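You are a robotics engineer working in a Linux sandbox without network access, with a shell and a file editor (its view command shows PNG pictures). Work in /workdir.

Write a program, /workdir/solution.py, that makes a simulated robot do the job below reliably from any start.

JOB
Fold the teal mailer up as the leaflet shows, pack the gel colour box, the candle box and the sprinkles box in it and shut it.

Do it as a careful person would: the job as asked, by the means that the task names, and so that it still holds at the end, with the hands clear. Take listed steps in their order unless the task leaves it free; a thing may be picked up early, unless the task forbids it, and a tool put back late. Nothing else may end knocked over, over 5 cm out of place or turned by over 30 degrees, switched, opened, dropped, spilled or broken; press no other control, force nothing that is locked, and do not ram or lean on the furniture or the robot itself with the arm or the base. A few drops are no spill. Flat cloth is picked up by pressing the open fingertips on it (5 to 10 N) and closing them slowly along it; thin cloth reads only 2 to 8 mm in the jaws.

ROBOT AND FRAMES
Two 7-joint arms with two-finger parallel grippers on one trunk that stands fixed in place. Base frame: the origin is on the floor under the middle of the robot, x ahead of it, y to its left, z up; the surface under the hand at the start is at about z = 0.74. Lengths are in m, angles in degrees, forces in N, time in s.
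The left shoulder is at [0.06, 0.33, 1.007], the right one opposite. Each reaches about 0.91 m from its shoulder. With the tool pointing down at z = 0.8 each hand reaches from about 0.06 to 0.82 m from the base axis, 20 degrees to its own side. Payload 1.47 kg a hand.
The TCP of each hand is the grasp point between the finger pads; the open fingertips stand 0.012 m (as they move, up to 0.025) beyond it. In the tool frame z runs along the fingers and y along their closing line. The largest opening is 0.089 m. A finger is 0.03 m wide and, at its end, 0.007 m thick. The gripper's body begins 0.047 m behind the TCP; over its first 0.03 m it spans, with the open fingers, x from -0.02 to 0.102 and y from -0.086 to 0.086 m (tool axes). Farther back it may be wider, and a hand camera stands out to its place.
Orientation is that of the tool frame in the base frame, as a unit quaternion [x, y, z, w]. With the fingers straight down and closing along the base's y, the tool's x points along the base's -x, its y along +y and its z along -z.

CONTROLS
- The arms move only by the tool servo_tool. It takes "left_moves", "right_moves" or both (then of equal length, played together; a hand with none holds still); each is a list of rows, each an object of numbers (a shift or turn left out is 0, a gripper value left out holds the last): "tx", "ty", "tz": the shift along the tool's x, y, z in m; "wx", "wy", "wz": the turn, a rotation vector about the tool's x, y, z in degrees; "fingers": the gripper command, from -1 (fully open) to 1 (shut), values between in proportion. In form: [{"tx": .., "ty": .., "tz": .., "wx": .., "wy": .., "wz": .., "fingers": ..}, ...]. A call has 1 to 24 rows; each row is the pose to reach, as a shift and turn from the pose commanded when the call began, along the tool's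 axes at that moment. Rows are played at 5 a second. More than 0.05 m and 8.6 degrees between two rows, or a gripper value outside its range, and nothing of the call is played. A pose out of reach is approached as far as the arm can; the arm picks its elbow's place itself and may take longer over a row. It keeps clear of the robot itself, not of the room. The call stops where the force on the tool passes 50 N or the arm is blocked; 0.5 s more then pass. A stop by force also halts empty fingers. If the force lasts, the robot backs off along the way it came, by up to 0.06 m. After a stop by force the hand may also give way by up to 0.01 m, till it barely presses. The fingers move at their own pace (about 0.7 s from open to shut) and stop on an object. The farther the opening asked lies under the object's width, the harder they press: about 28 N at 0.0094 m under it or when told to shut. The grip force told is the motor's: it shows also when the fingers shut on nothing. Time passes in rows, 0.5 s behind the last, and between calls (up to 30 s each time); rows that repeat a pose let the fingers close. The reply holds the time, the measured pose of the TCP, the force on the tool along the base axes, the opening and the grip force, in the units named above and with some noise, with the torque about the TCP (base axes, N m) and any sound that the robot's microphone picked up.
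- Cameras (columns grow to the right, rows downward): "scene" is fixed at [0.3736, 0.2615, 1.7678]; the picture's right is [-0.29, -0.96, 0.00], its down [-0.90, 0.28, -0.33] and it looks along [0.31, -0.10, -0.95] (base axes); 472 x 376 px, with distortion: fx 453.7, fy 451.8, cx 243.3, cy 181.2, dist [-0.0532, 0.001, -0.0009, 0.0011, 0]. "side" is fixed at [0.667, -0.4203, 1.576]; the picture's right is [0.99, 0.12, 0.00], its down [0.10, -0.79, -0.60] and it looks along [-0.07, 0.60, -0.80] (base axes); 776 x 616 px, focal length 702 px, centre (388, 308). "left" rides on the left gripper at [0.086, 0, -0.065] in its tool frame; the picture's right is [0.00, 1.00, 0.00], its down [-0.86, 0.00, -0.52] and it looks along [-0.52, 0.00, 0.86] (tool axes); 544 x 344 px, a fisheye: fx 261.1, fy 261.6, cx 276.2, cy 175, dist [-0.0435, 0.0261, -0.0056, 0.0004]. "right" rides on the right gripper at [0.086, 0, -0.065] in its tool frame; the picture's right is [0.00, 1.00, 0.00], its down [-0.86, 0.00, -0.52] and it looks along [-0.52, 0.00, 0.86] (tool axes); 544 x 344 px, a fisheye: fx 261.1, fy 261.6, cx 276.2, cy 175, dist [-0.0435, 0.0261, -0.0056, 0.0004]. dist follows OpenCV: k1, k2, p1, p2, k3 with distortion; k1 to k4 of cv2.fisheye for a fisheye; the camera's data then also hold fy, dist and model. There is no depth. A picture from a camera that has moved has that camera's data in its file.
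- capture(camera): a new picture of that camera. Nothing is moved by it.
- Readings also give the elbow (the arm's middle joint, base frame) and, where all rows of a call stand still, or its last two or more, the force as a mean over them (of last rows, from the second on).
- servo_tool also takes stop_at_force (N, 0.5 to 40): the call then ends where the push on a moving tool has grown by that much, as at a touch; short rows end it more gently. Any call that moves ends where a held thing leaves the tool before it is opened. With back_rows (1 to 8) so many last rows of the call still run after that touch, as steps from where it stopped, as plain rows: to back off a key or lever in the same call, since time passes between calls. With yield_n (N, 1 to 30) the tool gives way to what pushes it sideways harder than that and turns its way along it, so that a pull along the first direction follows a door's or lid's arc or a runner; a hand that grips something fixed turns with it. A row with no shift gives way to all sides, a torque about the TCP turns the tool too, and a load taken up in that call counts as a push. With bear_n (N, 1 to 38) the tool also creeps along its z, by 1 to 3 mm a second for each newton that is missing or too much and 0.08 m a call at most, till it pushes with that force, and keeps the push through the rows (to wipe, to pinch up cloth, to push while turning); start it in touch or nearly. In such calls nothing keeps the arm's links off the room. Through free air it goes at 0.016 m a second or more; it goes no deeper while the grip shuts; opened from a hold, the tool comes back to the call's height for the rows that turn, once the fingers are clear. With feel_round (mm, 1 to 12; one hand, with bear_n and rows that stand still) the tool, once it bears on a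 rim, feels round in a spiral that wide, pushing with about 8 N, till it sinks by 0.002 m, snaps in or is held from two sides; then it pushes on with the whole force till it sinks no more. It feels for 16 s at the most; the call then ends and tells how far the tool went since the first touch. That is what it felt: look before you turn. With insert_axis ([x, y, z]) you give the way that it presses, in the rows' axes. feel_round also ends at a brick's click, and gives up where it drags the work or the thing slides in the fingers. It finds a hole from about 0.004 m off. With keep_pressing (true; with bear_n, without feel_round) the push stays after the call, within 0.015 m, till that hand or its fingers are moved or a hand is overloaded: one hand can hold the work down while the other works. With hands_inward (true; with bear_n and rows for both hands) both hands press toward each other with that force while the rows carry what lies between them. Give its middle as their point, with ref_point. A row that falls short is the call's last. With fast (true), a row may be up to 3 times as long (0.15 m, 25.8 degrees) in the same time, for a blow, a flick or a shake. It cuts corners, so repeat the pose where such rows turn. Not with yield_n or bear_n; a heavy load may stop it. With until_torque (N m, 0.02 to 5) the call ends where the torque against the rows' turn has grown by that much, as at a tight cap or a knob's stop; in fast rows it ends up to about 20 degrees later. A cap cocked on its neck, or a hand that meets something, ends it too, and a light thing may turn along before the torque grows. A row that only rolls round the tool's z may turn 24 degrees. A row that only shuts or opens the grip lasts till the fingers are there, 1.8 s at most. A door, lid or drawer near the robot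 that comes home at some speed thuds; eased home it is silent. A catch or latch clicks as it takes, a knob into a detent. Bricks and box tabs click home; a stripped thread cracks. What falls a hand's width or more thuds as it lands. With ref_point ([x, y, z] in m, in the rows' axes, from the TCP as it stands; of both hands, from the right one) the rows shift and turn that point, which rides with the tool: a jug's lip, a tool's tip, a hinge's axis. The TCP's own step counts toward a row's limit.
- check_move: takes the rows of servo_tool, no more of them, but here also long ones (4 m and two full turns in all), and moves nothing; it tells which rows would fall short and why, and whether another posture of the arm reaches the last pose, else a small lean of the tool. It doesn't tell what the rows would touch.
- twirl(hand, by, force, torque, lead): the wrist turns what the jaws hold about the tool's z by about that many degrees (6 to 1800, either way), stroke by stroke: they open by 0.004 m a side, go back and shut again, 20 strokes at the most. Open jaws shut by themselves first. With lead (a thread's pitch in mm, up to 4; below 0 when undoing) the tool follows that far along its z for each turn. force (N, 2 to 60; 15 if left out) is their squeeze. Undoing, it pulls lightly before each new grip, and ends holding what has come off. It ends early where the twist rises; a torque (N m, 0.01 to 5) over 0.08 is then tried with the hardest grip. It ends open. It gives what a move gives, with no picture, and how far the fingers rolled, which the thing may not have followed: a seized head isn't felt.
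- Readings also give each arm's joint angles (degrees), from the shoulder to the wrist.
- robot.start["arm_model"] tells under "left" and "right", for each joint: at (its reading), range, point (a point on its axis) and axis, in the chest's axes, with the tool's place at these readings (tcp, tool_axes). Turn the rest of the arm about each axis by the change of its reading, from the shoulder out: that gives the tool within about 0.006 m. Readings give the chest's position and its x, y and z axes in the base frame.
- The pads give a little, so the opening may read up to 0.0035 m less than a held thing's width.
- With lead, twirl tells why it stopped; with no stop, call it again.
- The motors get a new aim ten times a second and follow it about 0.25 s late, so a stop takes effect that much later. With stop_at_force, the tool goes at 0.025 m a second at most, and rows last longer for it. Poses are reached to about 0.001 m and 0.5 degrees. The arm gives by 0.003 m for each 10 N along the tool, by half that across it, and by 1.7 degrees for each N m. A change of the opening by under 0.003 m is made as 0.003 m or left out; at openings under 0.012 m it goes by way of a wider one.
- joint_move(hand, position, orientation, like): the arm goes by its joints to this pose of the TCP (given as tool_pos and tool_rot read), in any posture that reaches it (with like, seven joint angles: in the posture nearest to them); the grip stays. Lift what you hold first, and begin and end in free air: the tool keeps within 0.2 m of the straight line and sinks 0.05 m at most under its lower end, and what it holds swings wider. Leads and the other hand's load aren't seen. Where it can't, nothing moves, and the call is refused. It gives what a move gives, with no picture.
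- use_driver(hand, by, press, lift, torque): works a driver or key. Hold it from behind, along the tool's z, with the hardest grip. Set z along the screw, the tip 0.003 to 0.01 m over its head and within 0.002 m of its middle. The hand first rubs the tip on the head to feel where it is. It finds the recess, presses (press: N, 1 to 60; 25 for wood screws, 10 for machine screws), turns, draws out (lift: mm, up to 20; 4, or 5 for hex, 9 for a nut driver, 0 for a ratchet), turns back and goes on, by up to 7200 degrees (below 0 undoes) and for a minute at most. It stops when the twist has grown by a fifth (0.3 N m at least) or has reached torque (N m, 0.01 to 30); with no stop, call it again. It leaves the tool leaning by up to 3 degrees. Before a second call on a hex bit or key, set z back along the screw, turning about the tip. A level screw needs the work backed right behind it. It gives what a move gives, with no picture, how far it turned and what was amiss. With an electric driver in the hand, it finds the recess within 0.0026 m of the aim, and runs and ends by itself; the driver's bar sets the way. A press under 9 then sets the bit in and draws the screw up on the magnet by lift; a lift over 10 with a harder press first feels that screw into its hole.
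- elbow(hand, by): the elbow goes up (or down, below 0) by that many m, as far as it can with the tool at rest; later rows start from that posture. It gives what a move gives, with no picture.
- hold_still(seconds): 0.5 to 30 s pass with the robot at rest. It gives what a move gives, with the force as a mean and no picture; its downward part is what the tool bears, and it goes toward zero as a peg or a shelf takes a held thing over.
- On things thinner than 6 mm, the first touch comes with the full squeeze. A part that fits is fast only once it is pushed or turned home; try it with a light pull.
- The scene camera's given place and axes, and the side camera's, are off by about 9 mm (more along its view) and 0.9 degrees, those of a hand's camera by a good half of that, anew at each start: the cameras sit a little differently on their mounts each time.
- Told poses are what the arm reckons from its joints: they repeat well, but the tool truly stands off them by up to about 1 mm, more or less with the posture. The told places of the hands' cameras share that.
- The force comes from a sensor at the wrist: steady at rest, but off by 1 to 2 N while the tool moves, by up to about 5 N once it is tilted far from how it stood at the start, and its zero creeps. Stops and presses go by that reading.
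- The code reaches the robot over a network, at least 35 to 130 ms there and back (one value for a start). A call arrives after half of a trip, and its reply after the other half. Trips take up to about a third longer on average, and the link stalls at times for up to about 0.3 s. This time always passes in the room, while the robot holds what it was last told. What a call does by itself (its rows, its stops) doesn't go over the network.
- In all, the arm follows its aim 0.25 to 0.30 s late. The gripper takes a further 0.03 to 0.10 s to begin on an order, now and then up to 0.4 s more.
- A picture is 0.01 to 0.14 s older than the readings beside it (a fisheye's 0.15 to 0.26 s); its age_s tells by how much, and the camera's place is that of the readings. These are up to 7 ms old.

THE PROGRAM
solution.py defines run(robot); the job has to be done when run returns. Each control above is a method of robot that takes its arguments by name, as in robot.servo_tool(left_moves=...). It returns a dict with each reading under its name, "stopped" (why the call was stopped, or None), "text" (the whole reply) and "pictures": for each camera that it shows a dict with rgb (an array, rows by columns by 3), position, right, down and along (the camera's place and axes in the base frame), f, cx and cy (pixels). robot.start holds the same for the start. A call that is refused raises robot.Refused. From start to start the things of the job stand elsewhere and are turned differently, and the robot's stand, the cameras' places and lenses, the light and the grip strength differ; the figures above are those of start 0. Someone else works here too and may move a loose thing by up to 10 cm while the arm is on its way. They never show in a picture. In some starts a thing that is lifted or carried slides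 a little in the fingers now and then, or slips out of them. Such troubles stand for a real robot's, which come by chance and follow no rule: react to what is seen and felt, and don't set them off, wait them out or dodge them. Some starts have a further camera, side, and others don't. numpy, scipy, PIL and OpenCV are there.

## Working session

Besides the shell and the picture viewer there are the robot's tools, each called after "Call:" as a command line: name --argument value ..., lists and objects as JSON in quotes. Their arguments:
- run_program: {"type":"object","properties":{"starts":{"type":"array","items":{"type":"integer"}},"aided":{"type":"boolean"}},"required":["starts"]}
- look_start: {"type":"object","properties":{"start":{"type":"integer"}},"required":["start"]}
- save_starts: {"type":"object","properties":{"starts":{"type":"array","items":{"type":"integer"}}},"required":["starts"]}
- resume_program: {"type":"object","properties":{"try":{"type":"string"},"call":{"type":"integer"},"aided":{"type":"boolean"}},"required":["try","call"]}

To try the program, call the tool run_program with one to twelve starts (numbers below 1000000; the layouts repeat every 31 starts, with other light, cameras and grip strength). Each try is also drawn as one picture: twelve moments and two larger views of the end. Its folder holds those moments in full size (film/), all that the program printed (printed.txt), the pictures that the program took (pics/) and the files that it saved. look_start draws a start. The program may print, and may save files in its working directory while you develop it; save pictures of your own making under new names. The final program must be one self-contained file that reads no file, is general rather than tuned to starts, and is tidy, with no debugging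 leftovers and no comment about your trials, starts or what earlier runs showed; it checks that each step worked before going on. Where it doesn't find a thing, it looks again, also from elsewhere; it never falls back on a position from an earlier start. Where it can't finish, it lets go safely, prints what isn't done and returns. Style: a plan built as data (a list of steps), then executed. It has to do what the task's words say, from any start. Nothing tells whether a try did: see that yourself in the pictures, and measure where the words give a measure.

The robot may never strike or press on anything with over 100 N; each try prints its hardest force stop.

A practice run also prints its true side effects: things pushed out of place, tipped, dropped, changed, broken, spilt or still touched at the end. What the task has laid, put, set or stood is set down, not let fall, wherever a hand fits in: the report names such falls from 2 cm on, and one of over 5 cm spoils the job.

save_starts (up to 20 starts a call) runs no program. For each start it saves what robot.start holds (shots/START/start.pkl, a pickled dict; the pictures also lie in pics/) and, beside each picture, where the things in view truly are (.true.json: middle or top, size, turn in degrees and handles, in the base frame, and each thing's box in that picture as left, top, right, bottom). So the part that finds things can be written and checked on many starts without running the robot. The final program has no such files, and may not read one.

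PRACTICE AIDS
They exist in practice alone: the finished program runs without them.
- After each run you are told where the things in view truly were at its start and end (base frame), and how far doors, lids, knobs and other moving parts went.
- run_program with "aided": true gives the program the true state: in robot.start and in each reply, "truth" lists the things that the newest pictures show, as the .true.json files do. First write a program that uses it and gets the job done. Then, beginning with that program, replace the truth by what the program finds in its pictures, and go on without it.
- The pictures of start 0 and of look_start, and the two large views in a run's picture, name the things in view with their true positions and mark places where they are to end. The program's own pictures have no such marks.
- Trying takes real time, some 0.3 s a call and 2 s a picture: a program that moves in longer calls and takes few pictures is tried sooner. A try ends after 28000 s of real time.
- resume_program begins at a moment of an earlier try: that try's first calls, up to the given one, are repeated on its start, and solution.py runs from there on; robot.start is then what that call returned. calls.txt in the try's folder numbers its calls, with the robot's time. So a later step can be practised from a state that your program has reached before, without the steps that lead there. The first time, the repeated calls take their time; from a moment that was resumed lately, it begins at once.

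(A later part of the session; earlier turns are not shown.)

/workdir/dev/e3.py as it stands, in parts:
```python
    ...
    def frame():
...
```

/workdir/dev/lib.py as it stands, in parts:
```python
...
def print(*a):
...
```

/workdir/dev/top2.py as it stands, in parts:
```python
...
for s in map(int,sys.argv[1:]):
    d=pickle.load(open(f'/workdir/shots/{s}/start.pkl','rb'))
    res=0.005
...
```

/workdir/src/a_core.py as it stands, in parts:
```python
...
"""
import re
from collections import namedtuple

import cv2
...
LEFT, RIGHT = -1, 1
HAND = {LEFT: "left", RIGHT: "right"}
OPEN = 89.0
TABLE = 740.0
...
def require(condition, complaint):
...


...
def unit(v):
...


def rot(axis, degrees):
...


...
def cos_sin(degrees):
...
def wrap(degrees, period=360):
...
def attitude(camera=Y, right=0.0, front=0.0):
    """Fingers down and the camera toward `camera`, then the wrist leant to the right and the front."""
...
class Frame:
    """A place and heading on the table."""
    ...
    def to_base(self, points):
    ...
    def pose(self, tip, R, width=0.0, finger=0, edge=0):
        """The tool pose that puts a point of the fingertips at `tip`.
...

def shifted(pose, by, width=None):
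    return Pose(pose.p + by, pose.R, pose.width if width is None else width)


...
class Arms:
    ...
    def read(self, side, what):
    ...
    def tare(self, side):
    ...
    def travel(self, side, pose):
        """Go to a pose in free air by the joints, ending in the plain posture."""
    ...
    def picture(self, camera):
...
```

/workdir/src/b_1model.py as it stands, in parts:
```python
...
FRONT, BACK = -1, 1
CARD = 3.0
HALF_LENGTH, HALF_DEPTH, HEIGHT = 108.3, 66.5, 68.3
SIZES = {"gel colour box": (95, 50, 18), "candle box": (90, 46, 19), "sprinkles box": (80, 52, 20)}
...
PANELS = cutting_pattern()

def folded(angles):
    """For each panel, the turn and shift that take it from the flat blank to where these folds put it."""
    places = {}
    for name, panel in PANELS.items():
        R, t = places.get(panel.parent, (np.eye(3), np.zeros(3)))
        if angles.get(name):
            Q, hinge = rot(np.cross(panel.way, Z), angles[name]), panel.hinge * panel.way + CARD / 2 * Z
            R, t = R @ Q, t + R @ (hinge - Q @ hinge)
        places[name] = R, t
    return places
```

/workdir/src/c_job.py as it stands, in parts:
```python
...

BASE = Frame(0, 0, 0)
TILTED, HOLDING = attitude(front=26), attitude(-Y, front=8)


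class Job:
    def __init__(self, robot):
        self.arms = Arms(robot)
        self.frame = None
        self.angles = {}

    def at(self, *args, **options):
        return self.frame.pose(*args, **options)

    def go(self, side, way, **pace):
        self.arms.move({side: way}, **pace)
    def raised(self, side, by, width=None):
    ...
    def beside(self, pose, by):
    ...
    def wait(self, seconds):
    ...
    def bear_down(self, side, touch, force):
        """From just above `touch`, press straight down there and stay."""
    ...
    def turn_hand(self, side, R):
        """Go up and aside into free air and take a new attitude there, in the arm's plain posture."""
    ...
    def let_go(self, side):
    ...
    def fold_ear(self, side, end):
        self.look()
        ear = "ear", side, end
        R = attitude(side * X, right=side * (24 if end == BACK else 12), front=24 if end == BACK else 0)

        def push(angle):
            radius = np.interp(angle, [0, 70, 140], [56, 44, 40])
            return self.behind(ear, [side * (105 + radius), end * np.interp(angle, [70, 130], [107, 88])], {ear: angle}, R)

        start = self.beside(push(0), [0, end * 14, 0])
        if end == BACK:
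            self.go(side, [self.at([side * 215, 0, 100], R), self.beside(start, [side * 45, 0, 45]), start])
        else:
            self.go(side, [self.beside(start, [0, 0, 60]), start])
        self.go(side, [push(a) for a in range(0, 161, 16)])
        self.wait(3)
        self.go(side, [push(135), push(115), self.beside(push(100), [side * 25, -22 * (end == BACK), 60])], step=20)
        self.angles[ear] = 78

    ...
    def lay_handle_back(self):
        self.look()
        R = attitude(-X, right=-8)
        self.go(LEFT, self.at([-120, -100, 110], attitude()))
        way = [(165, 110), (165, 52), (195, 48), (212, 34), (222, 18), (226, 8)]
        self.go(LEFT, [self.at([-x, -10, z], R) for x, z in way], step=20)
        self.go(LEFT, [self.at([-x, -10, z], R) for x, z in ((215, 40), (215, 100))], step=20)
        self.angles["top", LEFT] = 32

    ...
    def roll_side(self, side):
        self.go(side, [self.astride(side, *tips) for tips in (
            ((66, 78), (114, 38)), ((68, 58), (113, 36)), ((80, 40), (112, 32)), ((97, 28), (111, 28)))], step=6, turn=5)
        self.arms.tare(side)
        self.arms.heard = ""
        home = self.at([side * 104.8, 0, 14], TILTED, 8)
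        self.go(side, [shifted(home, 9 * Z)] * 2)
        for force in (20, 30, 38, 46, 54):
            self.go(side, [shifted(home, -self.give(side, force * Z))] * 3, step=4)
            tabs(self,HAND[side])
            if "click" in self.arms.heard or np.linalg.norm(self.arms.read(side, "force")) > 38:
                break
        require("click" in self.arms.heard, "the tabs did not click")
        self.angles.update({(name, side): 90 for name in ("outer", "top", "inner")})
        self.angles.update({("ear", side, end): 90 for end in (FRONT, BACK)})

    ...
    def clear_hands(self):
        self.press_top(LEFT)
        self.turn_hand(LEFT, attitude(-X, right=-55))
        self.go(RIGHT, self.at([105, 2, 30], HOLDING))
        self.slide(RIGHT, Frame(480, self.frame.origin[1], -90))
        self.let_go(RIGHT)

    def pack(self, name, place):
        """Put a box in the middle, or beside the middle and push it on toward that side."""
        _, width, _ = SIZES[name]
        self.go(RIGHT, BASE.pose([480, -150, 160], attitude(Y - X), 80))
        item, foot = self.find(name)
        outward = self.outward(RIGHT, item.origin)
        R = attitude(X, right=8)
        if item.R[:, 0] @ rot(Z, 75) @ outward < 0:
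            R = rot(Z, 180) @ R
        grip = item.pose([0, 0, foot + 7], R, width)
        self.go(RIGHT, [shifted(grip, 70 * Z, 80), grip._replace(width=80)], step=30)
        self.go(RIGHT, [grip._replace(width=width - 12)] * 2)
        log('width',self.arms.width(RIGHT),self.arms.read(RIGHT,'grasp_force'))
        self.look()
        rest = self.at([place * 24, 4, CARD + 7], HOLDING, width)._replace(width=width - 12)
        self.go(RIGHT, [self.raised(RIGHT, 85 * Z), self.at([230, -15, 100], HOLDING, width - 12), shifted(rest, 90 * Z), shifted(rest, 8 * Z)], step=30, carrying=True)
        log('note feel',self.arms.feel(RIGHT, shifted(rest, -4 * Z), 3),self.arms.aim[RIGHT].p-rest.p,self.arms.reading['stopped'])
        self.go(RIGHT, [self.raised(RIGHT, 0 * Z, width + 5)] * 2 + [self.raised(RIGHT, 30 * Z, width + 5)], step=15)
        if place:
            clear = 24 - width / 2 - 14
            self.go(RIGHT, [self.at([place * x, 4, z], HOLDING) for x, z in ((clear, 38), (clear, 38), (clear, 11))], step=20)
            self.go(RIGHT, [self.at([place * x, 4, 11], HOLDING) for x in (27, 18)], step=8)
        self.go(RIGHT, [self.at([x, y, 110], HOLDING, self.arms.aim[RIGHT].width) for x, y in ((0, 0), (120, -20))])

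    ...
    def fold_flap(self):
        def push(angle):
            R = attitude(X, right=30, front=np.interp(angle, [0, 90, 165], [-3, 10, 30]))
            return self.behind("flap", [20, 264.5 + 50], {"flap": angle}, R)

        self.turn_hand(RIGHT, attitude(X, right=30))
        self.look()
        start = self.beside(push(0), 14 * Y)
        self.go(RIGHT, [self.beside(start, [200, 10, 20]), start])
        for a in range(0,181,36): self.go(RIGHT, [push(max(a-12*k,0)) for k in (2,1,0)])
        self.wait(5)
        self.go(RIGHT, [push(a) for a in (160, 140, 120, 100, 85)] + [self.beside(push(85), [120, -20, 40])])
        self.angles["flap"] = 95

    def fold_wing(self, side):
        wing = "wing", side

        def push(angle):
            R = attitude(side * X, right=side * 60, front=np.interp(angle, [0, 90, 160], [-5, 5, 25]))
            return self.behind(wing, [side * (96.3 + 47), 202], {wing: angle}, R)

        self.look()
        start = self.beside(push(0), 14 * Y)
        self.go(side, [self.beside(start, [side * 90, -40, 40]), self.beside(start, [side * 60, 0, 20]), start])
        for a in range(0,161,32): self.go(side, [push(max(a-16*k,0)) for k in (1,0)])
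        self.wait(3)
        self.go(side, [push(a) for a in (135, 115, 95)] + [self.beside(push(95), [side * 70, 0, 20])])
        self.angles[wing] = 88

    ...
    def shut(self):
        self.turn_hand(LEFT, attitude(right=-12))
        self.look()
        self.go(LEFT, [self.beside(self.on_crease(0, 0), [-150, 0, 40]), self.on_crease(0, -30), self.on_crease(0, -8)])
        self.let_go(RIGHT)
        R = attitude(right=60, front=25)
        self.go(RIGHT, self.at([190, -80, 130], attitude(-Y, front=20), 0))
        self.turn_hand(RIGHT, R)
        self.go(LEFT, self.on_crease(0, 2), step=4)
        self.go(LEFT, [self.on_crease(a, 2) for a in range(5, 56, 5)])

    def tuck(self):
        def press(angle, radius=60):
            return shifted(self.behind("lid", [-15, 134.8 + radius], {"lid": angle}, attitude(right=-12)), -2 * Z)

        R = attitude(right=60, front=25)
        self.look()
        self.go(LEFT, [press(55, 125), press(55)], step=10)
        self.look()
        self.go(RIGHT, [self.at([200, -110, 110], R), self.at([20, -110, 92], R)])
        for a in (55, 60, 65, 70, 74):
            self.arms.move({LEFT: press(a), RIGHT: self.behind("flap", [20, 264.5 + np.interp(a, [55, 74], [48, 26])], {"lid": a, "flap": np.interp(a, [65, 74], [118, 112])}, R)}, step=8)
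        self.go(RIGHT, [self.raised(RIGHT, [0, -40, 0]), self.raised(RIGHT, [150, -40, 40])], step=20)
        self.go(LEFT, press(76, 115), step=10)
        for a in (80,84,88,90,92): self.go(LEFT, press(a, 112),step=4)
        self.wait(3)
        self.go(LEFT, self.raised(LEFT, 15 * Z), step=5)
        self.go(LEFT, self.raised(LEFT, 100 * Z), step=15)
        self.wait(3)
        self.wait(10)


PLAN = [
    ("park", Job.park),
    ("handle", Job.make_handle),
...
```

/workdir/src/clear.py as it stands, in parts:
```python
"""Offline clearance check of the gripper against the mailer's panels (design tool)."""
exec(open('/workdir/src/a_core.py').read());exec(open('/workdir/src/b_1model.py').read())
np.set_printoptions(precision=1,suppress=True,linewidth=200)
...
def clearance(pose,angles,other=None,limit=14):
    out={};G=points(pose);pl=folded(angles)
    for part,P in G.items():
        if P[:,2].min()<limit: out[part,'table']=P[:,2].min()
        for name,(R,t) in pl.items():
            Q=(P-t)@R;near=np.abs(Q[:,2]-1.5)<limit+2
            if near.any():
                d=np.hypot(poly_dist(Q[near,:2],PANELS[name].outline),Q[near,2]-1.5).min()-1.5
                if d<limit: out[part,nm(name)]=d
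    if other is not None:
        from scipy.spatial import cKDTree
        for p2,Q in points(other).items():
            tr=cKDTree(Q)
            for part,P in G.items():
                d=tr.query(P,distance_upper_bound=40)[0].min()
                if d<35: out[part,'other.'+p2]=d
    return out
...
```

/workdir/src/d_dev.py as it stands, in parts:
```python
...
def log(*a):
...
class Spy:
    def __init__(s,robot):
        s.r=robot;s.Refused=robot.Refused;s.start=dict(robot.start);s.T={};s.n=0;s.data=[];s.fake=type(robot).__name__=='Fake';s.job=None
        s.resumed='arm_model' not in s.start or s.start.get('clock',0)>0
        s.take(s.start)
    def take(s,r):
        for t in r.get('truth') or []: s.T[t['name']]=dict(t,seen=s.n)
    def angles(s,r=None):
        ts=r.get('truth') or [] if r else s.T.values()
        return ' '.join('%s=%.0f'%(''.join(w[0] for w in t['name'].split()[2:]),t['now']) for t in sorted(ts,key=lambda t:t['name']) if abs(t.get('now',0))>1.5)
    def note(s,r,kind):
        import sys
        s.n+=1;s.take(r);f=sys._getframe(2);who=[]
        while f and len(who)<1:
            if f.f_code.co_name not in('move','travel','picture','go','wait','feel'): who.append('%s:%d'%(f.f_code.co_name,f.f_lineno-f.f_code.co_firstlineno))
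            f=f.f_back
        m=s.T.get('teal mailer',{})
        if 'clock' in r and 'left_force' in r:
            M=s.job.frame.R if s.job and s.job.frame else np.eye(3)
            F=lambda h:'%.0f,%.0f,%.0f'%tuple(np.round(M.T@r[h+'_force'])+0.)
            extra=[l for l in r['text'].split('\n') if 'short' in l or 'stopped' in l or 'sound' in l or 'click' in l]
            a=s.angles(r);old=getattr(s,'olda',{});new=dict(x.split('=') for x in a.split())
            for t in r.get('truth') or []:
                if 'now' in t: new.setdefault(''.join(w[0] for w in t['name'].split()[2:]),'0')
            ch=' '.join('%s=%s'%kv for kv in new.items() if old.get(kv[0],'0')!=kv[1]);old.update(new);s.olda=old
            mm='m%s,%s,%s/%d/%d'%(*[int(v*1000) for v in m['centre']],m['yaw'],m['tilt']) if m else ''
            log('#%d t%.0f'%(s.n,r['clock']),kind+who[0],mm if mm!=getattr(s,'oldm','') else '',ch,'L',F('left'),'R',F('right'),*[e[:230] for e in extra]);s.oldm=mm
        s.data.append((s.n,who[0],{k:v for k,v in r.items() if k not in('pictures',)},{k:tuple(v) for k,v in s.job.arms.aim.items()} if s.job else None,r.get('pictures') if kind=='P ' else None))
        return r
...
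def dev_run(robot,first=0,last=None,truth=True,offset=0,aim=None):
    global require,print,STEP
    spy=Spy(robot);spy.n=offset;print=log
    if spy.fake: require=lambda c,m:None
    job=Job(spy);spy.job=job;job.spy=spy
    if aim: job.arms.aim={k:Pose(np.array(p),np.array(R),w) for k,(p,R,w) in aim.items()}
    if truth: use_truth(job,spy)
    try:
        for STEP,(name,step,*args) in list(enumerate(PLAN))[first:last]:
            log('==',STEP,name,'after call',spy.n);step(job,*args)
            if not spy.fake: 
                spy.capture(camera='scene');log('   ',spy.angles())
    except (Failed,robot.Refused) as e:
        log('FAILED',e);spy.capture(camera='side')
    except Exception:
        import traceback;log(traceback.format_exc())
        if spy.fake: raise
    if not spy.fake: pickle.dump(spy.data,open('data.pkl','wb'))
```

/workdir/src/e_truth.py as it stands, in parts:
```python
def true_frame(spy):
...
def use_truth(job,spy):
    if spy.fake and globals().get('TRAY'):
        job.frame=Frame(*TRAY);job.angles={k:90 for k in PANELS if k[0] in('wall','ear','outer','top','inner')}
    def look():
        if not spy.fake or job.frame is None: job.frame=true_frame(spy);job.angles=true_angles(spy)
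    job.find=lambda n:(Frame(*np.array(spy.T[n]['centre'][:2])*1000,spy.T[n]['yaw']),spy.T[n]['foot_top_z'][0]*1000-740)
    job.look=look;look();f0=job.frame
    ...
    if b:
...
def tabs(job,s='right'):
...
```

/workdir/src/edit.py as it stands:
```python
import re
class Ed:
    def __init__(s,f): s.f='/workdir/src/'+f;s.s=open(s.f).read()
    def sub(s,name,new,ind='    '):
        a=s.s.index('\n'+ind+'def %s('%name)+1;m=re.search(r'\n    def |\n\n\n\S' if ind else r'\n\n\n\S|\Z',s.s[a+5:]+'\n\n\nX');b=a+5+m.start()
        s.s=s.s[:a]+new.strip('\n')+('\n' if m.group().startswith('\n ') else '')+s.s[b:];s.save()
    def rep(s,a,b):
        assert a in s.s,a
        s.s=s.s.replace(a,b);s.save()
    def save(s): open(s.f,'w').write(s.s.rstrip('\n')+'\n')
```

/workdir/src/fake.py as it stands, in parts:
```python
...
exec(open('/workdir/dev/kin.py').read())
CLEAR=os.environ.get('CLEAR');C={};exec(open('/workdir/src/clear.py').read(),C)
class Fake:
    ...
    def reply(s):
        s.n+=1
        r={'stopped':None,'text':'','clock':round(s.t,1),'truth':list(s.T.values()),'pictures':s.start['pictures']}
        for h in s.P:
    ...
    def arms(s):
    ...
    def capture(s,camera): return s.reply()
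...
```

```bash
cd /workdir; python3 - <<'E'
import pickle,cv2,numpy as np
D=pickle.load(open('runs/045_start14/data.pkl','rb'))
print([ (d[0],l) for d in D for l in d[2]['text'].split('\n') if 'heard' in l])
ims=[]
for s in list(range(31))+[45,76,107,138]:
    st=pickle.load(open(f'shots/{s}/start.pkl','rb'));im=st['pictures']['scene']['rgb'][...,::-1]
    im=cv2.resize(im,(226,180),interpolation=cv2.INTER_AREA);cv2.putText(im,str(s),(3,14),0,.5,(0,0,255),2);ims.append(im)
cv2.imwrite('v/a.png',np.vstack([np.hstack(ims[i:i+7]) for i in range(0,35,7)]))
print({k:(v if k!='rgb' else v.shape) for k,v in st['pictures']['left'].items()})
E
cat dev/geo.py
```

```text
[]
{'position': array([0.3552, 0.1387, 1.0651]), 'right': array([-7.e-04,  1.e+00,  6.e-04]), 'down': array([8.564e-01, 4.000e-04, 5.164e-01]), 'along': array([ 0.5164,  0.0009, -0.8564]), 'f': 261.1, 'cx': 276.2, 'cy': 175.0, 'fy': 261.6, 'dist': array([-0.0435,  0.0261, -0.0056,  0.0004]), 'model': 'fisheye', 'age_s': 0.207, 'rgb': (344, 544, 3)}
import numpy as np, cv2
from scipy.spatial.transform import Rotation as Rot

def cam_axes(p):
    M=np.array([p['right'],p['down'],p['along']],float)
    u,_,vt=np.linalg.svd(M)
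    return u@vt
def project(p,P):
    P=np.atleast_2d(np.asarray(P,float))
    c=(P-np.asarray(p['position']))@cam_axes(p).T
    fx=p['f'];fy=p.get('fy',fx);m=p.get('model')
    if m=='fisheye':
        r=np.hypot(c[:,0],c[:,1]);th=np.arctan2(r,c[:,2]);k=p['dist']
        td=th*(1+k[0]*th**2+k[1]*th**4+k[2]*th**6+k[3]*th**8)
        x=c[:,0]*td/np.maximum(r,1e-9);y=c[:,1]*td/np.maximum(r,1e-9)
    else:
        x=c[:,0]/c[:,2];y=c[:,1]/c[:,2]
        if m is not None:
            k1,k2,p1,p2,k3=p['dist'];r2=x*x+y*y;g=1+k1*r2+k2*r2**2+k3*r2**3
            x,y=x*g+2*p1*x*y+p2*(r2+2*x*x),y*g+p1*(r2+2*y*y)+2*p2*x*y
    return np.stack([fx*x+p['cx'],fy*y+p['cy']],1)
def rays(p,uv):
    uv=np.atleast_2d(np.asarray(uv,float))
    fx=p['f'];fy=p.get('fy',fx);m=p.get('model')
    x=(uv[:,0]-p['cx'])/fx;y=(uv[:,1]-p['cy'])/fy
    if m=='fisheye':
        td=np.hypot(x,y);th=td.copy();k=p['dist']
        for _ in range(12): th=td/(1+k[0]*th**2+k[1]*th**4+k[2]*th**6+k[3]*th**8)
        s=np.sin(th)/np.maximum(td,1e-9)
        d=np.stack([x*s,y*s,np.cos(th)],1)
    else:
        if m is not None:
            K=np.array([[fx,0,p['cx']],[0,fy,p['cy']],[0,0,1]])
            q=cv2.undistortPoints(uv[:,None],K,np.asarray(p['dist']))[:,0];x,y=q[:,0],q[:,1]
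        d=np.stack([x,y,np.ones_like(x)],1);d/=np.linalg.norm(d,axis=1)[:,None]
    return d@cam_axes(p)
def on_plane(p,uv,z):
    d=rays(p,uv);o=np.asarray(p['position'])
    return o+d*((z-o[2])/d[:,2])[:,None]
```

View /workdir/v/a.png

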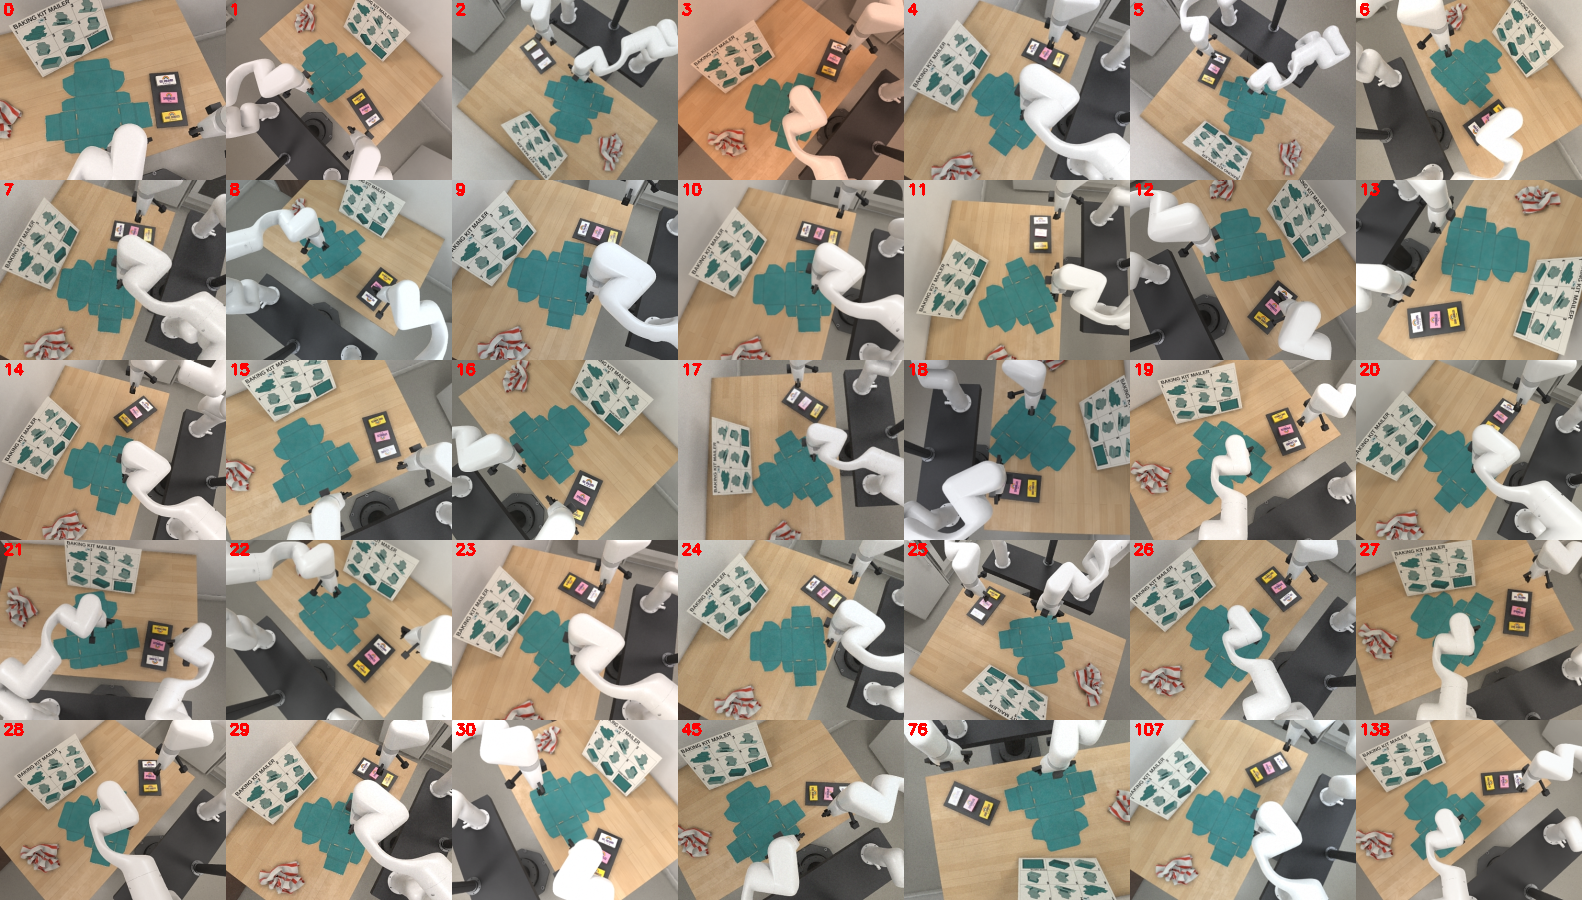

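```bash
cd /workdir/src; cat > /tmp/p.py <<'E'
from edit import Ed
e=Ed('c_job.py')
e.sub('park','''
    def survey(self):
        for stop in SURVEY:
            for side, (*tip, heading) in zip((LEFT, RIGHT), stop):
                self.arms.travel(side, BASE.pose(tip, attitude(rot(Z, heading) @ X), OPEN))
            self.look()
''')
e.rep('("park", Job.park)','("survey", Job.survey)')
e.rep('''

class Job:''','''
SURVEY = [  # where the two hands look from: x, y, height and the heading of the camera
    ((340, 330, 190, -150), (330, -90, 250, 170)),
    ((560, 360, 240, 25), (550, -40, 170, -20)),
    ((400, 420, 250, 120), (440, -110, 240, -100)),
]


class Job:''')
e.rep("for a in range(0,181,36): self.go(RIGHT, [push(max(a-12*k,0)) for k in (2,1,0)])","self.go(RIGHT, [push(a) for a in range(0, 145, 12)])")
e.rep("(160, 140, 120, 100, 85)","(125, 105, 80)")
e.rep("self.beside(push(85), [120","self.beside(push(80), [120")
e.rep('self.angles["flap"] = 95','self.angles["flap"] = 83')
e.rep("for a in range(0,161,32): self.go(side, [push(max(a-16*k,0)) for k in (1,0)])","self.go(side, [push(a) for a in range(0, 161, 16)])")
e.rep("        self.go(LEFT, press(76, 115), step=10)\n        for a in (80,84,88,90,92): self.go(LEFT, press(a, 112),step=4)\n        self.wait(3)\n        self.go(LEFT, self.raised(LEFT, 15 * Z), step=5)\n",
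"        self.go(LEFT, press(82), step=4)\n        self.bear_down(LEFT, press(89), 15)\n")
e.rep("        self.wait(3)\n        self.wait(10)\n","""        self.turn_hand(LEFT, attitude(-X))
        self.angles.update({"lid": 90, "flap": 90})
        self.look()
""")
e.rep("for a in range(5, 56, 5)])\n","for a in range(5, 56, 5)])\n        self.angles[\"lid\"] = 55\n")
e.rep("        self.let_go(RIGHT)\n        R = attitude(right=60","        self.arms.tare(LEFT)\n        self.let_go(RIGHT)\n        R = attitude(right=60")
e.rep("""        self.go(RIGHT, [shifted(grip, 70 * Z, 80), grip._replace(width=80)], step=30)
""","""        self.go(RIGHT, shifted(grip, 70 * Z, 80))
        item, foot = self.find(name)
        grip = item.pose([0, 0, foot + 7], R, width)
        self.go(RIGHT, [shifted(grip, 40 * Z, 80), grip._replace(width=80)], step=30)
""")
e.rep("""shifted(rest, 90 * Z), shifted(rest, 8 * Z)], step=30, carrying=True)
""","""shifted(rest, 90 * Z)], step=30, carrying=True)
        self.look()
        self.go(RIGHT, shifted(rest, 8 * Z), step=30, carrying=True)
""")
e.rep("        self.go(LEFT, self.at([-120, -100, 110], attitude()))\n","        self.turn_hand(LEFT, R)\n")
e.rep(",self.arms.reading['stopped'])",")")
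e.rep("""            tabs(self,HAND[side])
""","")
e.rep("self.angles[ear] = 78","self.angles[ear] = 88")
e=Ed('e_truth.py')
e.rep("""    def look():
""","""    def shoot(what):
        if spy.fake or job.frame is None: return
        import time,sys;time.sleep(0.3);P={}
        for c in ('scene','left','right'):
            if what=='mailer' or c!='left': r=spy.r.capture(camera=c);spy.n+=1;spy.take(r);P[c]=r['pictures'][c]
        spy.looks.append(dict(n=spy.n,step=STEP,who=sys._getframe(2).f_code.co_name,what=what,pictures=P,frame=(*job.frame.origin[:2],job.frame.yaw),angles=dict(job.angles),T=dict(spy.T),reading={k:v for k,v in r.items() if k.startswith(('left','right'))}))
    def look():
        shoot('mailer')
""")
e.rep("job.find=lambda n:(","job.find=lambda n:shoot(n) or (")
e=Ed('d_dev.py')
e.rep("s.data=[];","s.data=[];s.looks=[];")
e.rep("                spy.capture(camera='scene');log('   ',spy.angles())","                log('   ',spy.angles())")
e.rep("log('FAILED',e);spy.capture(camera='side')","log('FAILED',e);spy.capture(camera='scene')")
e.rep("pickle.dump(spy.data,open('data.pkl','wb'))","spy.capture(camera='scene');pickle.dump(spy.data,open('data.pkl','wb'));pickle.dump(spy.looks,open('looks.pkl','wb'))")
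e.rep("""            ch=' '.join(""","""            for t in r.get('truth') or []:
                if t['name'] in SIZES or 'board' in t['name']: new[t['name'][:3]]='%d,%d,%d/%d/%d'%(*[round(v*500)*2 for v in t['centre']],t['yaw'],t['tilt'])
            ch=' '.join(""")
e.rep("'sound' in l","'heard' in l")
E
PYTHONPATH=. python3 /tmp/p.py; ./mk 0,5; unset FROM; (for s in $(seq 0 2 30); do python3 fake.py $s; done > /tmp/f0.txt &  for s in $(seq 1 2 30); do python3 fake.py $s; done > /tmp/f1.txt; wait); cat /tmp/f0.txt /tmp/f1.txt | sed 's/time.*//' | tr '\n' ' ' | sed 's/ call/\n call/g'; SWING=1 python3 fake.py 14
```

```text
0  2  4  6  8  10  12  14  16  18  20  22  24  26  28  30  1  3  5  7  9  11  13  15  17  19    near {'make_handle1': 76, 'drag2': 81} 21  23  25  27  29   swing survey0 left [0 0 0] [17 18 10] [  27   -5    1  109    0   76 -150] [   0  -37    0  153    0   63 -150]
 swing survey0 right [0 0 0] [14 33 58] [-104  -28   88  108   29   74  155] [  41  -22    0  133    0   69 -128]
 swing survey0 left [-2 -3  0] [ 0  0 20] [   0  -37    0  153    0   63 -150] [ -3   5   0 106   0  68  21]
 swing survey0 right [-1  0  0] [ 0 11 20] [  41  -22    0  133    0   69 -128] [30 21  0 96  0 61 50]
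 swing survey0 left [0 0 0] [1 7 9] [ -3   5   0 106   0  68  21] [-14 -24   0 134   0  69 105]
 swing survey0 right [0 0 0] [2 1 8] [30 21  0 96  0 61 50] [ 30  -6   0 120   0  66 130]
 swing make_handle1 left [0 0 0] [9 6 4] [-14 -24   0 134   0  69 105] [ -1   1   0 133   0  44   1]
14 time 72 calls 34 ('l', [-3, -9, -2, 133, -3, 13, -55], [24, 16, 10, 156, 9, 44, 6]) ('r', [-9, 8, 4, 62, -14, 10, -37], [32, 70, 28, 119, 69, 66, 24])
```

```bash
cd /workdir/src; cat > b_2vision.py <<'E'


# ------------------------------------------------------------------------------------ vision

WOOD = np.array([1.0, 0.80, 0.58])  # the tint to which every camera's picture of the table is balanced


class View:
    """One picture, the place it was taken from, and what colour each pixel is."""

    def __init__(self, name, picture):
        self.name, self.picture = name, picture
        self.rgb = picture["rgb"].astype(np.float32)
        self.focal = np.array([picture["f"], picture.get("fy", picture["f"])])
        self.centre = np.array([picture["cx"], picture["cy"]])
        self.correct(np.zeros(6))

    def correct(self, error):
        """Allow for the camera sitting off its told place by this shift and turn, in its own axes."""
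        told = Rotation.from_matrix(np.array([self.picture[axis] for axis in ("right", "down", "along")]).T)
        self.position = np.array(self.picture["position"]) * 1000 + told.apply(error[:3])
        self.axes = (told * Rotation.from_rotvec(error[3:], degrees=True)).as_matrix()

    def project(self, points):
        x, y, z = np.moveaxis((points - self.position) @ self.axes, -1, 0)
        if self.picture.get("model") == "fisheye":
            r = np.hypot(x, y) + 1e-9
            theta = np.arctan2(r, z)
            scale = theta * np.polyval([*self.picture["dist"][::-1], 1], np.minimum(theta, 1.5) ** 2) / r
            x, y = x * scale, y * scale
        else:
            k1, k2, p1, p2, k3 = self.picture.get("dist", np.zeros(5))
            x, y = x / z, y / z
            r2 = np.minimum(x * x + y * y, 1.5)
            scale = 1 + r2 * (k1 + r2 * (k2 + r2 * k3))
            x, y = (x * scale + 2 * p1 * x * y + p2 * (r2 + 2 * x * x),
                    y * scale + p1 * (r2 + 2 * y * y) + 2 * p2 * x * y)
        return np.stack([x, y], -1) * self.focal + self.centre

    def table_tint(self):
        """The median colour of the wood in view."""
        spots = np.stack(np.meshgrid(np.arange(380, 800, 6), np.arange(-400, 600, 6), [TABLE]), -1)
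        colours = sample(self.rgb, self.project(spots)).reshape(-1, 3)
        red, green, blue = colours.T
        wooden = (red > 1.1 * green) & (green > 1.15 * blue) & (blue > 25) & (red < 253)
        require(wooden.sum() > 200, f"the {self.name} camera does not show the table")
        return np.median(colours[wooden], axis=0)

    def classify(self, tint):
        """Balance the colours by the table's tint, and mark teal card and bare wood."""
        self.balanced = cv2.GaussianBlur(self.rgb, (0, 0), 0.6) * np.float32(WOOD / tint)
        red, green, blue = np.moveaxis(self.balanced, -1, 0)
        self.contrast = green - red
        self.teal = (green > 1.25 * red + 0.015) & (blue > 1.1 * red)
        self.wood = (green < 0.9 * red) & (green > 0.68 * red) & (blue < 0.76 * red) & (blue > 0.38 * red) & (red > 0.2)


def sample(image, pixels):
    """The image's values at these pixel places, interpolated, and 0 outside it."""
    if image.ndim == 3:
        return np.stack([sample(image[..., channel], pixels) for channel in range(3)], -1)
    return map_coordinates(np.float32(image), [pixels[..., 1], pixels[..., 0]], order=1)
E
cat > vlib.py <<'E'
import pickle,json,glob,sys,os,time
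for f in ['a_core.py']+sorted(glob.glob('/workdir/src/b_*.py'))+['c_job.py']: exec(compile(open(os.path.join('/workdir/src',f)).read(),f,'exec'))
exec(open('/workdir/src/e_truth.py').read())
np.set_printoptions(precision=1,suppress=True,linewidth=200)
log=print
def shot(s):
    st=pickle.load(open(f'/workdir/shots/{s}/start.pkl','rb'));T={}
    for f in glob.glob(f'/workdir/shots/{s}/pics/*.true.json'):
        for t in json.load(open(f))['things']: T[t['name']]=dict(t,seen=0)
    return st,T
class TT:
    def __init__(s,T): s.T=T
def mosaic(ims,cols,w=None,labels=None):
    out=[]
    for i,im in enumerate(ims):
        im=np.ascontiguousarray(np.uint8(np.clip(im,0,255))[...,::-1])
        if w:
            h=int(w*ims[0].shape[0]/ims[0].shape[1]);s=min(w/im.shape[1],h/im.shape[0]);r=cv2.resize(im,None,fx=s,fy=s,interpolation=cv2.INTER_AREA)[:h,:w];im=np.zeros((h,w,3),np.uint8);im[:r.shape[0],:r.shape[1]]=r
        if labels: cv2.putText(im,str(labels[i]),(3,12),0,.4,(0,0,255),1)
        out.append(im)
    while len(out)%cols: out.append(out[0]*0)
    cv2.imwrite('/workdir/v/a.png',np.vstack([np.hstack(out[i:i+cols]) for i in range(0,len(out),cols)]))
E
cat > /tmp/p.py <<'E'
exec(open('/workdir/src/vlib.py').read())
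ims=[];S=list(range(31))
for s in S:
    st,T=shot(s);xs,ys=np.arange(1000,150,-5),np.arange(750,-350,-5)
    G=np.stack(np.meshgrid(xs,ys,[740],indexing='ij'),-1)[:,:,0]
    v=View('scene',st['pictures']['scene']);v.classify(v.table_tint());px=v.project(G)
    im=sample(v.balanced,px)*200;im[sample(v.wood,px)>.5]=(255,230,180);im[sample(v.teal,px)>.5]=(0,160,160)
    im[::20,::20]=0;ims.append(im)
mosaic(ims,7,labels=S)
E
python3 /tmp/p.py
```

```text
(no output)
```

View /workdir/v/a.png

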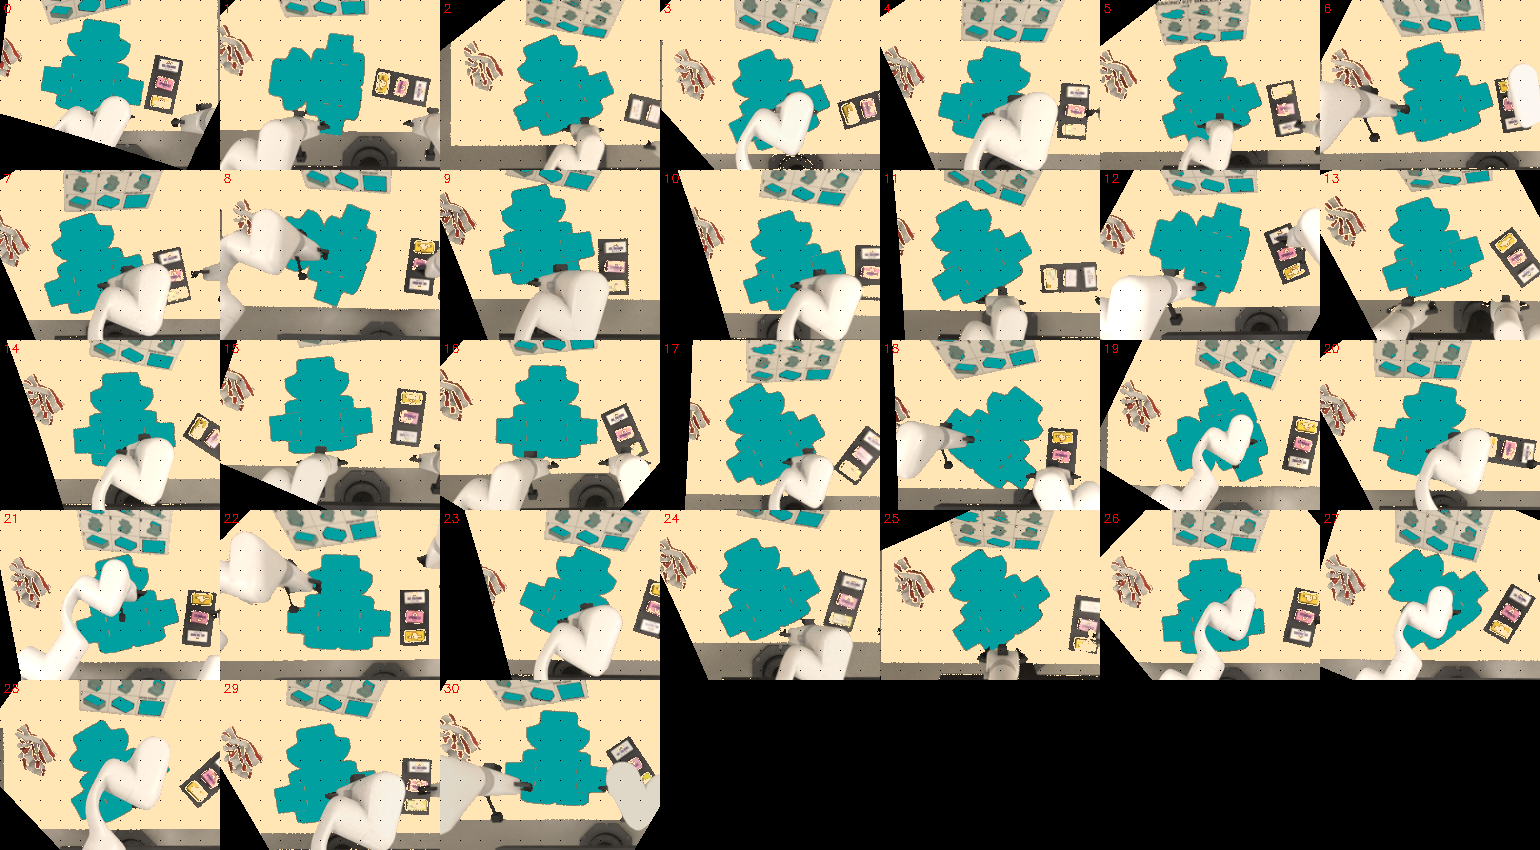

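```bash
cd /workdir/src; cat > /tmp/p.py <<'E'
from edit import Ed
e=Ed('b_1model.py')
e.sub('folded','''
def folded(angles):
    """For each panel, the turn and shift that take it from the flat blank to where these folds put it.

    The angle "tilt" tips the floor up round its front crease.
    """
    def hinged(way, distance, angle):
        Q, hinge = rot(np.cross(way, Z), angle), distance * way + CARD / 2 * Z
        return Q, hinge - Q @ hinge

    R, t = hinged(Y, -HALF_DEPTH, angles.get("tilt", 0))
    lift = HEIGHT * max(0, cos_sin(angles.get("tilt", 0) - angles.get(("wall", FRONT), 0))[1])
    places = {None: (R, t + lift * Z)}
    for name, panel in PANELS.items():
        R, t = places[panel.parent]
        if angles.get(name):
            Q, shift = hinged(panel.way, panel.hinge, angles[name])
            R, t = R @ Q, t + R @ shift
        places[name] = R, t
    return places


def trace(outline, spacing):
    """Points along a closed outline, and the outline's direction at each."""
    points, ways = [], []
    for a, b in zip(outline, np.roll(outline, -1, axis=0)):
        count = int(np.linalg.norm(b - a) / spacing) + 1
        points += [a + (b - a) * (i + 0.5) / count for i in range(count)]
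        ways += [unit(b - a)] * count
    return np.array(points), np.array(ways)


class Shape:
    """The edges of all panels, as points."""

    def __init__(self, spacing=7):
        traces = [trace(panel.outline, spacing) for panel in PANELS.values()]
        self.panel = np.concatenate([[i] * len(points) for i, (points, _) in enumerate(traces)])
        points, ways = map(np.concatenate, zip(*traces))
        self.points, self.ways = np.c_[points, np.full(len(points), CARD / 2)], np.c_[ways, np.zeros(len(ways))]

    def place(self, frame, angles):
        """Where the points are, in the middle of the card, with the edge's direction and the card's normal."""
        places = folded(angles)
        R, t = (np.array([places[name][i] for name in PANELS])[self.panel] for i in (0, 1))
        return (frame.to_base(np.einsum("nij,nj->ni", R, self.points) + t),
                np.einsum("nij,nj->ni", R, self.ways) @ frame.R.T, R[:, :, 2] @ frame.R.T)

    def inside(self, angles):
        """Points spread over the faces of the panels, in the mailer's frame."""
        points = self.place(BASE, angles)[0] - BASE.origin
        middles = np.array([points[self.panel == i].mean(0) for i in range(len(PANELS))])[self.panel]
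        share = np.resize([0.85, 0.7, 0.4, 0.85, 0.6], len(points))[:, None]
        return (middles + share * (points - middles))[::3]


SHAPE = Shape()
''','')
e=Ed('c_job.py');e.rep("BASE = Frame(0, 0, 0)\n","")
e=Ed('a_core.py');e.rep("\n\ndef shifted(","\n\nBASE = Frame(0, 0, 0)\n\n\ndef shifted(")
e.rep("import re\n","import re\nimport time\n")
e=Ed('clear.py');e.rep("pl=folded(angles)","pl=folded(angles);pl.pop(None)")
E
PYTHONPATH=. python3 /tmp/p.py; cat >> b_2vision.py <<'E'


def facing(view, points, normals):
    """Points in the middle of the card, moved onto the face that the camera sees."""
    return points + CARD / 2 * normals * np.sign(np.sum((view.position - points) * normals, axis=1))[:, None]


def silhouette(view, frame, angles):
    """The edge points on the mailer's outline in this view: number, pixel, outward direction and pixels per mm."""
    points, ways, normals = SHAPE.place(frame, angles)
    points = facing(view, points, normals)
    pixels = view.project(points)
    along = view.project(points + ways) - pixels
    out = along[:, ::-1] * [1, -1] / (np.linalg.norm(along, axis=1, keepdims=True) + 1e-9)
    covered = np.zeros(view.teal.shape, np.uint8)
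    for i in range(len(PANELS)):
        cv2.fillPoly(covered, [np.int32(pixels[SHAPE.panel == i] * 8)], 1, shift=3)
    side = sample(covered, pixels - 2.5 * out) - sample(covered, pixels + 2.5 * out)
    in_view = np.all((pixels > 4) & (pixels < np.array(covered.shape[::-1]) - 5), axis=1)
    on = np.flatnonzero((np.abs(side) > 0.9) & in_view)
    scale = view.focal[0] / np.linalg.norm(points[on] - view.position, axis=1)
    return on, pixels[on], out[on] * np.sign(side[on])[:, None], scale


def match_edges(view, frame, angles, reach):
    """For the outline's points, the nearest place within `reach` mm where teal gives way to wood."""
    on, pixels, out, scale = silhouette(view, frame, angles)
    steps = np.arange(-60, 61)
    lines = pixels[:, None] + steps[:, None] * out[:, None]
    teal, wood = sample(view.teal, lines) > 0.5, sample(view.wood, lines) > 0.5
    beyond = np.minimum(np.arange(len(steps)) + np.int32(3.5 + CARD * scale)[:, None], len(steps) - 1)
    edges = teal & np.roll(teal, 2, axis=1) & ~np.roll(teal, -1, axis=1) & np.take_along_axis(wood, beyond, axis=1)
    distance = np.where(edges, np.abs(steps + 0.5), np.inf)
    found = distance.min(axis=1, initial=np.inf) < np.minimum(1.5 + reach * scale, 48)
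    on, out, scale = on[found], out[found], scale[found]
    rough = pixels[found] + (steps[distance[found].argmin(axis=1)] + 0.5)[:, None] * out
    across = sample(view.contrast, rough[:, None] + np.linspace(-2.5, 2.5, 11)[:, None] * out[:, None])
    share = np.clip((across - across[:, -1:]) / np.maximum(across[:, :1] - across[:, -1:], 1e-3), 0, 1)
    return on, rough + (share.sum(axis=1) / 2 - 2.75)[:, None] * out, out, scale


def agreement(views, frame, angles):
    """The share of the visible outline that the pictures bear out, and the number of points that do."""
    good = bad = 0
    for view in views:
        _, pixels, out, scale = silhouette(view, frame, angles)
        step = (1.5 + 3 * scale)[:, None] * out
        good += np.sum(sample(view.teal, pixels - step) * sample(view.wood, pixels + 1.5 * step) > 0.5)
        bad += np.sum(sample(view.wood, pixels - step) + sample(view.teal, pixels + step) > 0.5)
    return good / max(good + bad, 1), good


def fit(views, frame, angles, doubts, reach, mounts=None):
    """Fit the mailer's place and the folds named in `doubts` to its outline in the views.

    `doubts` tells how far each value may be off. With `mounts`, the cameras' mounting errors are
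    fitted as well, and updated there. The result is the frame, the folds and the doubt that is left.
    """
    names = list(doubts)
    known = {"x": frame.origin[0], "y": frame.origin[1], "yaw": frame.yaw, **angles}
    cameras = list(mounts or ())
    prior = np.r_[[known.get(name, 0) for name in names], np.zeros(6 * len(cameras))]
    spread = np.concatenate([list(doubts.values())] + [MOUNT_DOUBT] * len(cameras))
    values = np.concatenate([prior[:len(names)]] + [mounts[camera] for camera in cameras])

    def unpack(values):
        for i, camera in enumerate(cameras):
            mounts[camera] = values[len(names) + 6 * i:][:6]
        for view in views if cameras else ():
            view.correct(mounts[view.name])
        state = {**known, **dict(zip(names, values))}
        return Frame(state.pop("x"), state.pop("y"), state.pop("yaw")), state

    def misses(values, matches):
        points, _, normals = SHAPE.place(*unpack(values))
        return np.concatenate([
            np.sum((view.project(facing(view, points[on], normals[on])) - edge) * out, axis=1) / np.hypot(0.5, 0.6 * scale)
            for view, (on, edge, out, scale) in zip(views, matches)])

    for span in np.r_[reach, np.geomspace(reach, 2, 8), 2]:
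        matches = [match_edges(view, *unpack(values), span) for view in views]
        miss = misses(values, matches)
        slopes = np.array([misses(values + 0.05 * step, matches) - miss for step in np.eye(len(values))]).T / 0.05
        change = np.zeros(len(values))
        for _ in range(4):
            weights = 0.25 / (1 + ((miss + slopes @ change) / (0.5 * span + 0.5)) ** 2)
            covariance = np.linalg.inv(slopes.T * weights @ slopes + np.diag(spread ** -2.0))
            change = covariance @ ((prior - values) / spread ** 2 - slopes.T @ (weights * miss))
        values = values + change
    return *unpack(values), dict(zip(names, np.sqrt(np.diag(covariance))))


def search(views, frame, angles, distance, turn):
    """The place within this distance and turn of `frame` where the mailer best covers the teal in the views."""
    inside = SHAPE.inside(angles)
    shifts = np.stack(np.meshgrid(*[np.linspace(-distance, distance, 25)] * 2, [0]), -1).reshape(-1, 1, 3)
    merits = [np.float32(view.teal) - view.wood for view in views]
    options = []
    for yaw in frame.yaw + np.arange(-turn, turn + 1, 6):
        points = Frame(*frame.origin[:2], yaw).to_base(inside) + shifts
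        score = sum(sample(merit, view.project(points)).mean(axis=1) for view, merit in zip(views, merits))
        options.append((score.max(), *(frame.origin + shifts[score.argmax(), 0])[:2], yaw))
    return Frame(*max(options)[1:])
E
sed -i 's/^WOOD = \(.*\)$/WOOD = \1\nMOUNT_DOUBT = [7, 7, 9, 0.7, 0.7, 0.7]/' b_2vision.py
cat > /tmp/p.py <<'E'
exec(open('/workdir/src/vlib.py').read())
for s in range(0,31,2):
    st,T=shot(s);t0=time.time();V=[];tf=true_frame(TT(T))
    for c in ('scene','left','right'):
        v=View(c,st['pictures'][c]);v.classify(v.table_tint());V.append(v)
    f=search(V[:1],Frame(520,170,-90),{},240,180);f=search(V,f,{},30,12);t1=time.time()
    M={v.name:np.zeros(6) for v in V}
    g,a,sd=fit(V,f,{},dict(x=20,y=20,yaw=8),30,M)
    print(s,(f.origin-tf.origin)[:2],'%.1f'%wrap(f.yaw-tf.yaw),'|',(g.origin-tf.origin)[:2],'%.1f'%wrap(g.yaw-tf.yaw),'%.2f %d'%agreement(V,g,a),np.array(list(sd.values())),M['left'],'%.1f %.1f'%(t1-t0,time.time()-t1))
E
python3 /tmp/p.py
```

```text
0 [-6.   6.4] 2.4 | [-0.4  2.3] 0.0 0.98 777 [4.5 4.7 0.4] [-1.1  0.  -3.1 -0.3 -0.2 -0.1] 2.2 0.5
2 [-3.5 -9.8] 1.9 | [ 5.1 -0.2] -0.3 0.99 792 [5.  4.8 0.4] [ 1.1 -8.2 -5.6  0.3  0.1 -0.2] 2.7 0.6
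4 [-5.4 -5.4] -1.1 | [-2.  -2.6] -0.1 0.98 727 [4.8 4.5 0.4] [ 3.1  0.6 -3.3 -0.4  0.3  0.1] 2.4 0.3
6 [ 1.2 -2.7] 1.7 | [1.3 1.9] 0.6 1.00 780 [4.7 4.4 0.4] [  1.   -0.5 -10.7  -0.2   0.4   0.6] 2.2 0.6
8 [ 5.1 -2.4] 1.1 | [ 3.5 -0.5] -0.3 1.00 718 [4.8 4.5 0.4] [-0.7  5.8  1.   0.4  0.3 -0.2] 3.1 0.6
10 [-7.  -3.9] -0.9 | [-5.  -1.9] -0.2 1.00 769 [4.7 4.4 0.4] [ 0.9 -2.9 -0.5 -0.1  0.2  0.5] 2.4 0.4
12 [-3.9 -8.7] -1.2 | [-0.7 -2.9] 0.3 1.00 686 [4.8 4.3 0.4] [-0.8  1.8  0.4 -0.3  0.7 -0.1] 2.2 0.3
14 [ 3.6 -2.5] 2.6 | [4.4 1.4] -0.0 1.00 693 [4.8 4.6 0.4] [ 2.4 -0.3  0.2  0.1  0.2 -0.1] 2.5 0.4
16 [-4.2 -2. ] 1.0 | [ 0.  -0.7] 0.1 0.97 802 [4.7 4.5 0.4] [-0.6  4.  -5.5  0.1 -0.1 -0.2] 3.2 0.6
18 [ 0.8 -3.7] 1.1 | [-0.1 -0.6] -0.4 0.99 735 [4.7 4.4 0.4] [-0.6 -3.   3.4 -0.1 -0.3 -0.1] 3.1 0.5
20 [-1.5 -4.5] 0.2 | [-1.1 -3.4] -0.2 0.99 767 [4.7 4.6 0.4] [-4.1 -2.7  4.1 -0.1 -0.2 -0.2] 3.2 0.5
22 [0.2 1.3] 2.0 | [-0.7  0.1] -0.1 1.00 619 [4.7 4.3 0.4] [ 1.4  0.  -3.4 -0.1  0.5  0.1] 3.4 0.8
24 [  1.  -11.5] 3.1 | [-3.   0.4] 0.2 0.98 790 [4.7 4.5 0.4] [-1.3 -1.8  0.9  0.3  0.1 -0.2] 3.8 0.5
26 [-4.  -0.2] 0.7 | [-1.1  2. ] -0.2 1.00 801 [4.7 4.6 0.4] [ 0.  -4.  -3.7 -0.4 -0.4 -0.1] 2.6 0.4
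28 [ 0.9 -3. ] 0.4 | [ 2.8 -1.6] -0.3 1.00 765 [4.7 4.6 0.4] [-1.5 -2.4 -2.1 -0.8 -0.2 -0.4] 2.6 0.5
30 [-4.1 -0.2] 2.9 | [-1.1  1.1] -0.1 0.95 781 [4.7 4.4 0.4] [-0.6  4.4 -5.7 -0.2  0.3 -0.1] 2.4 0.4
```

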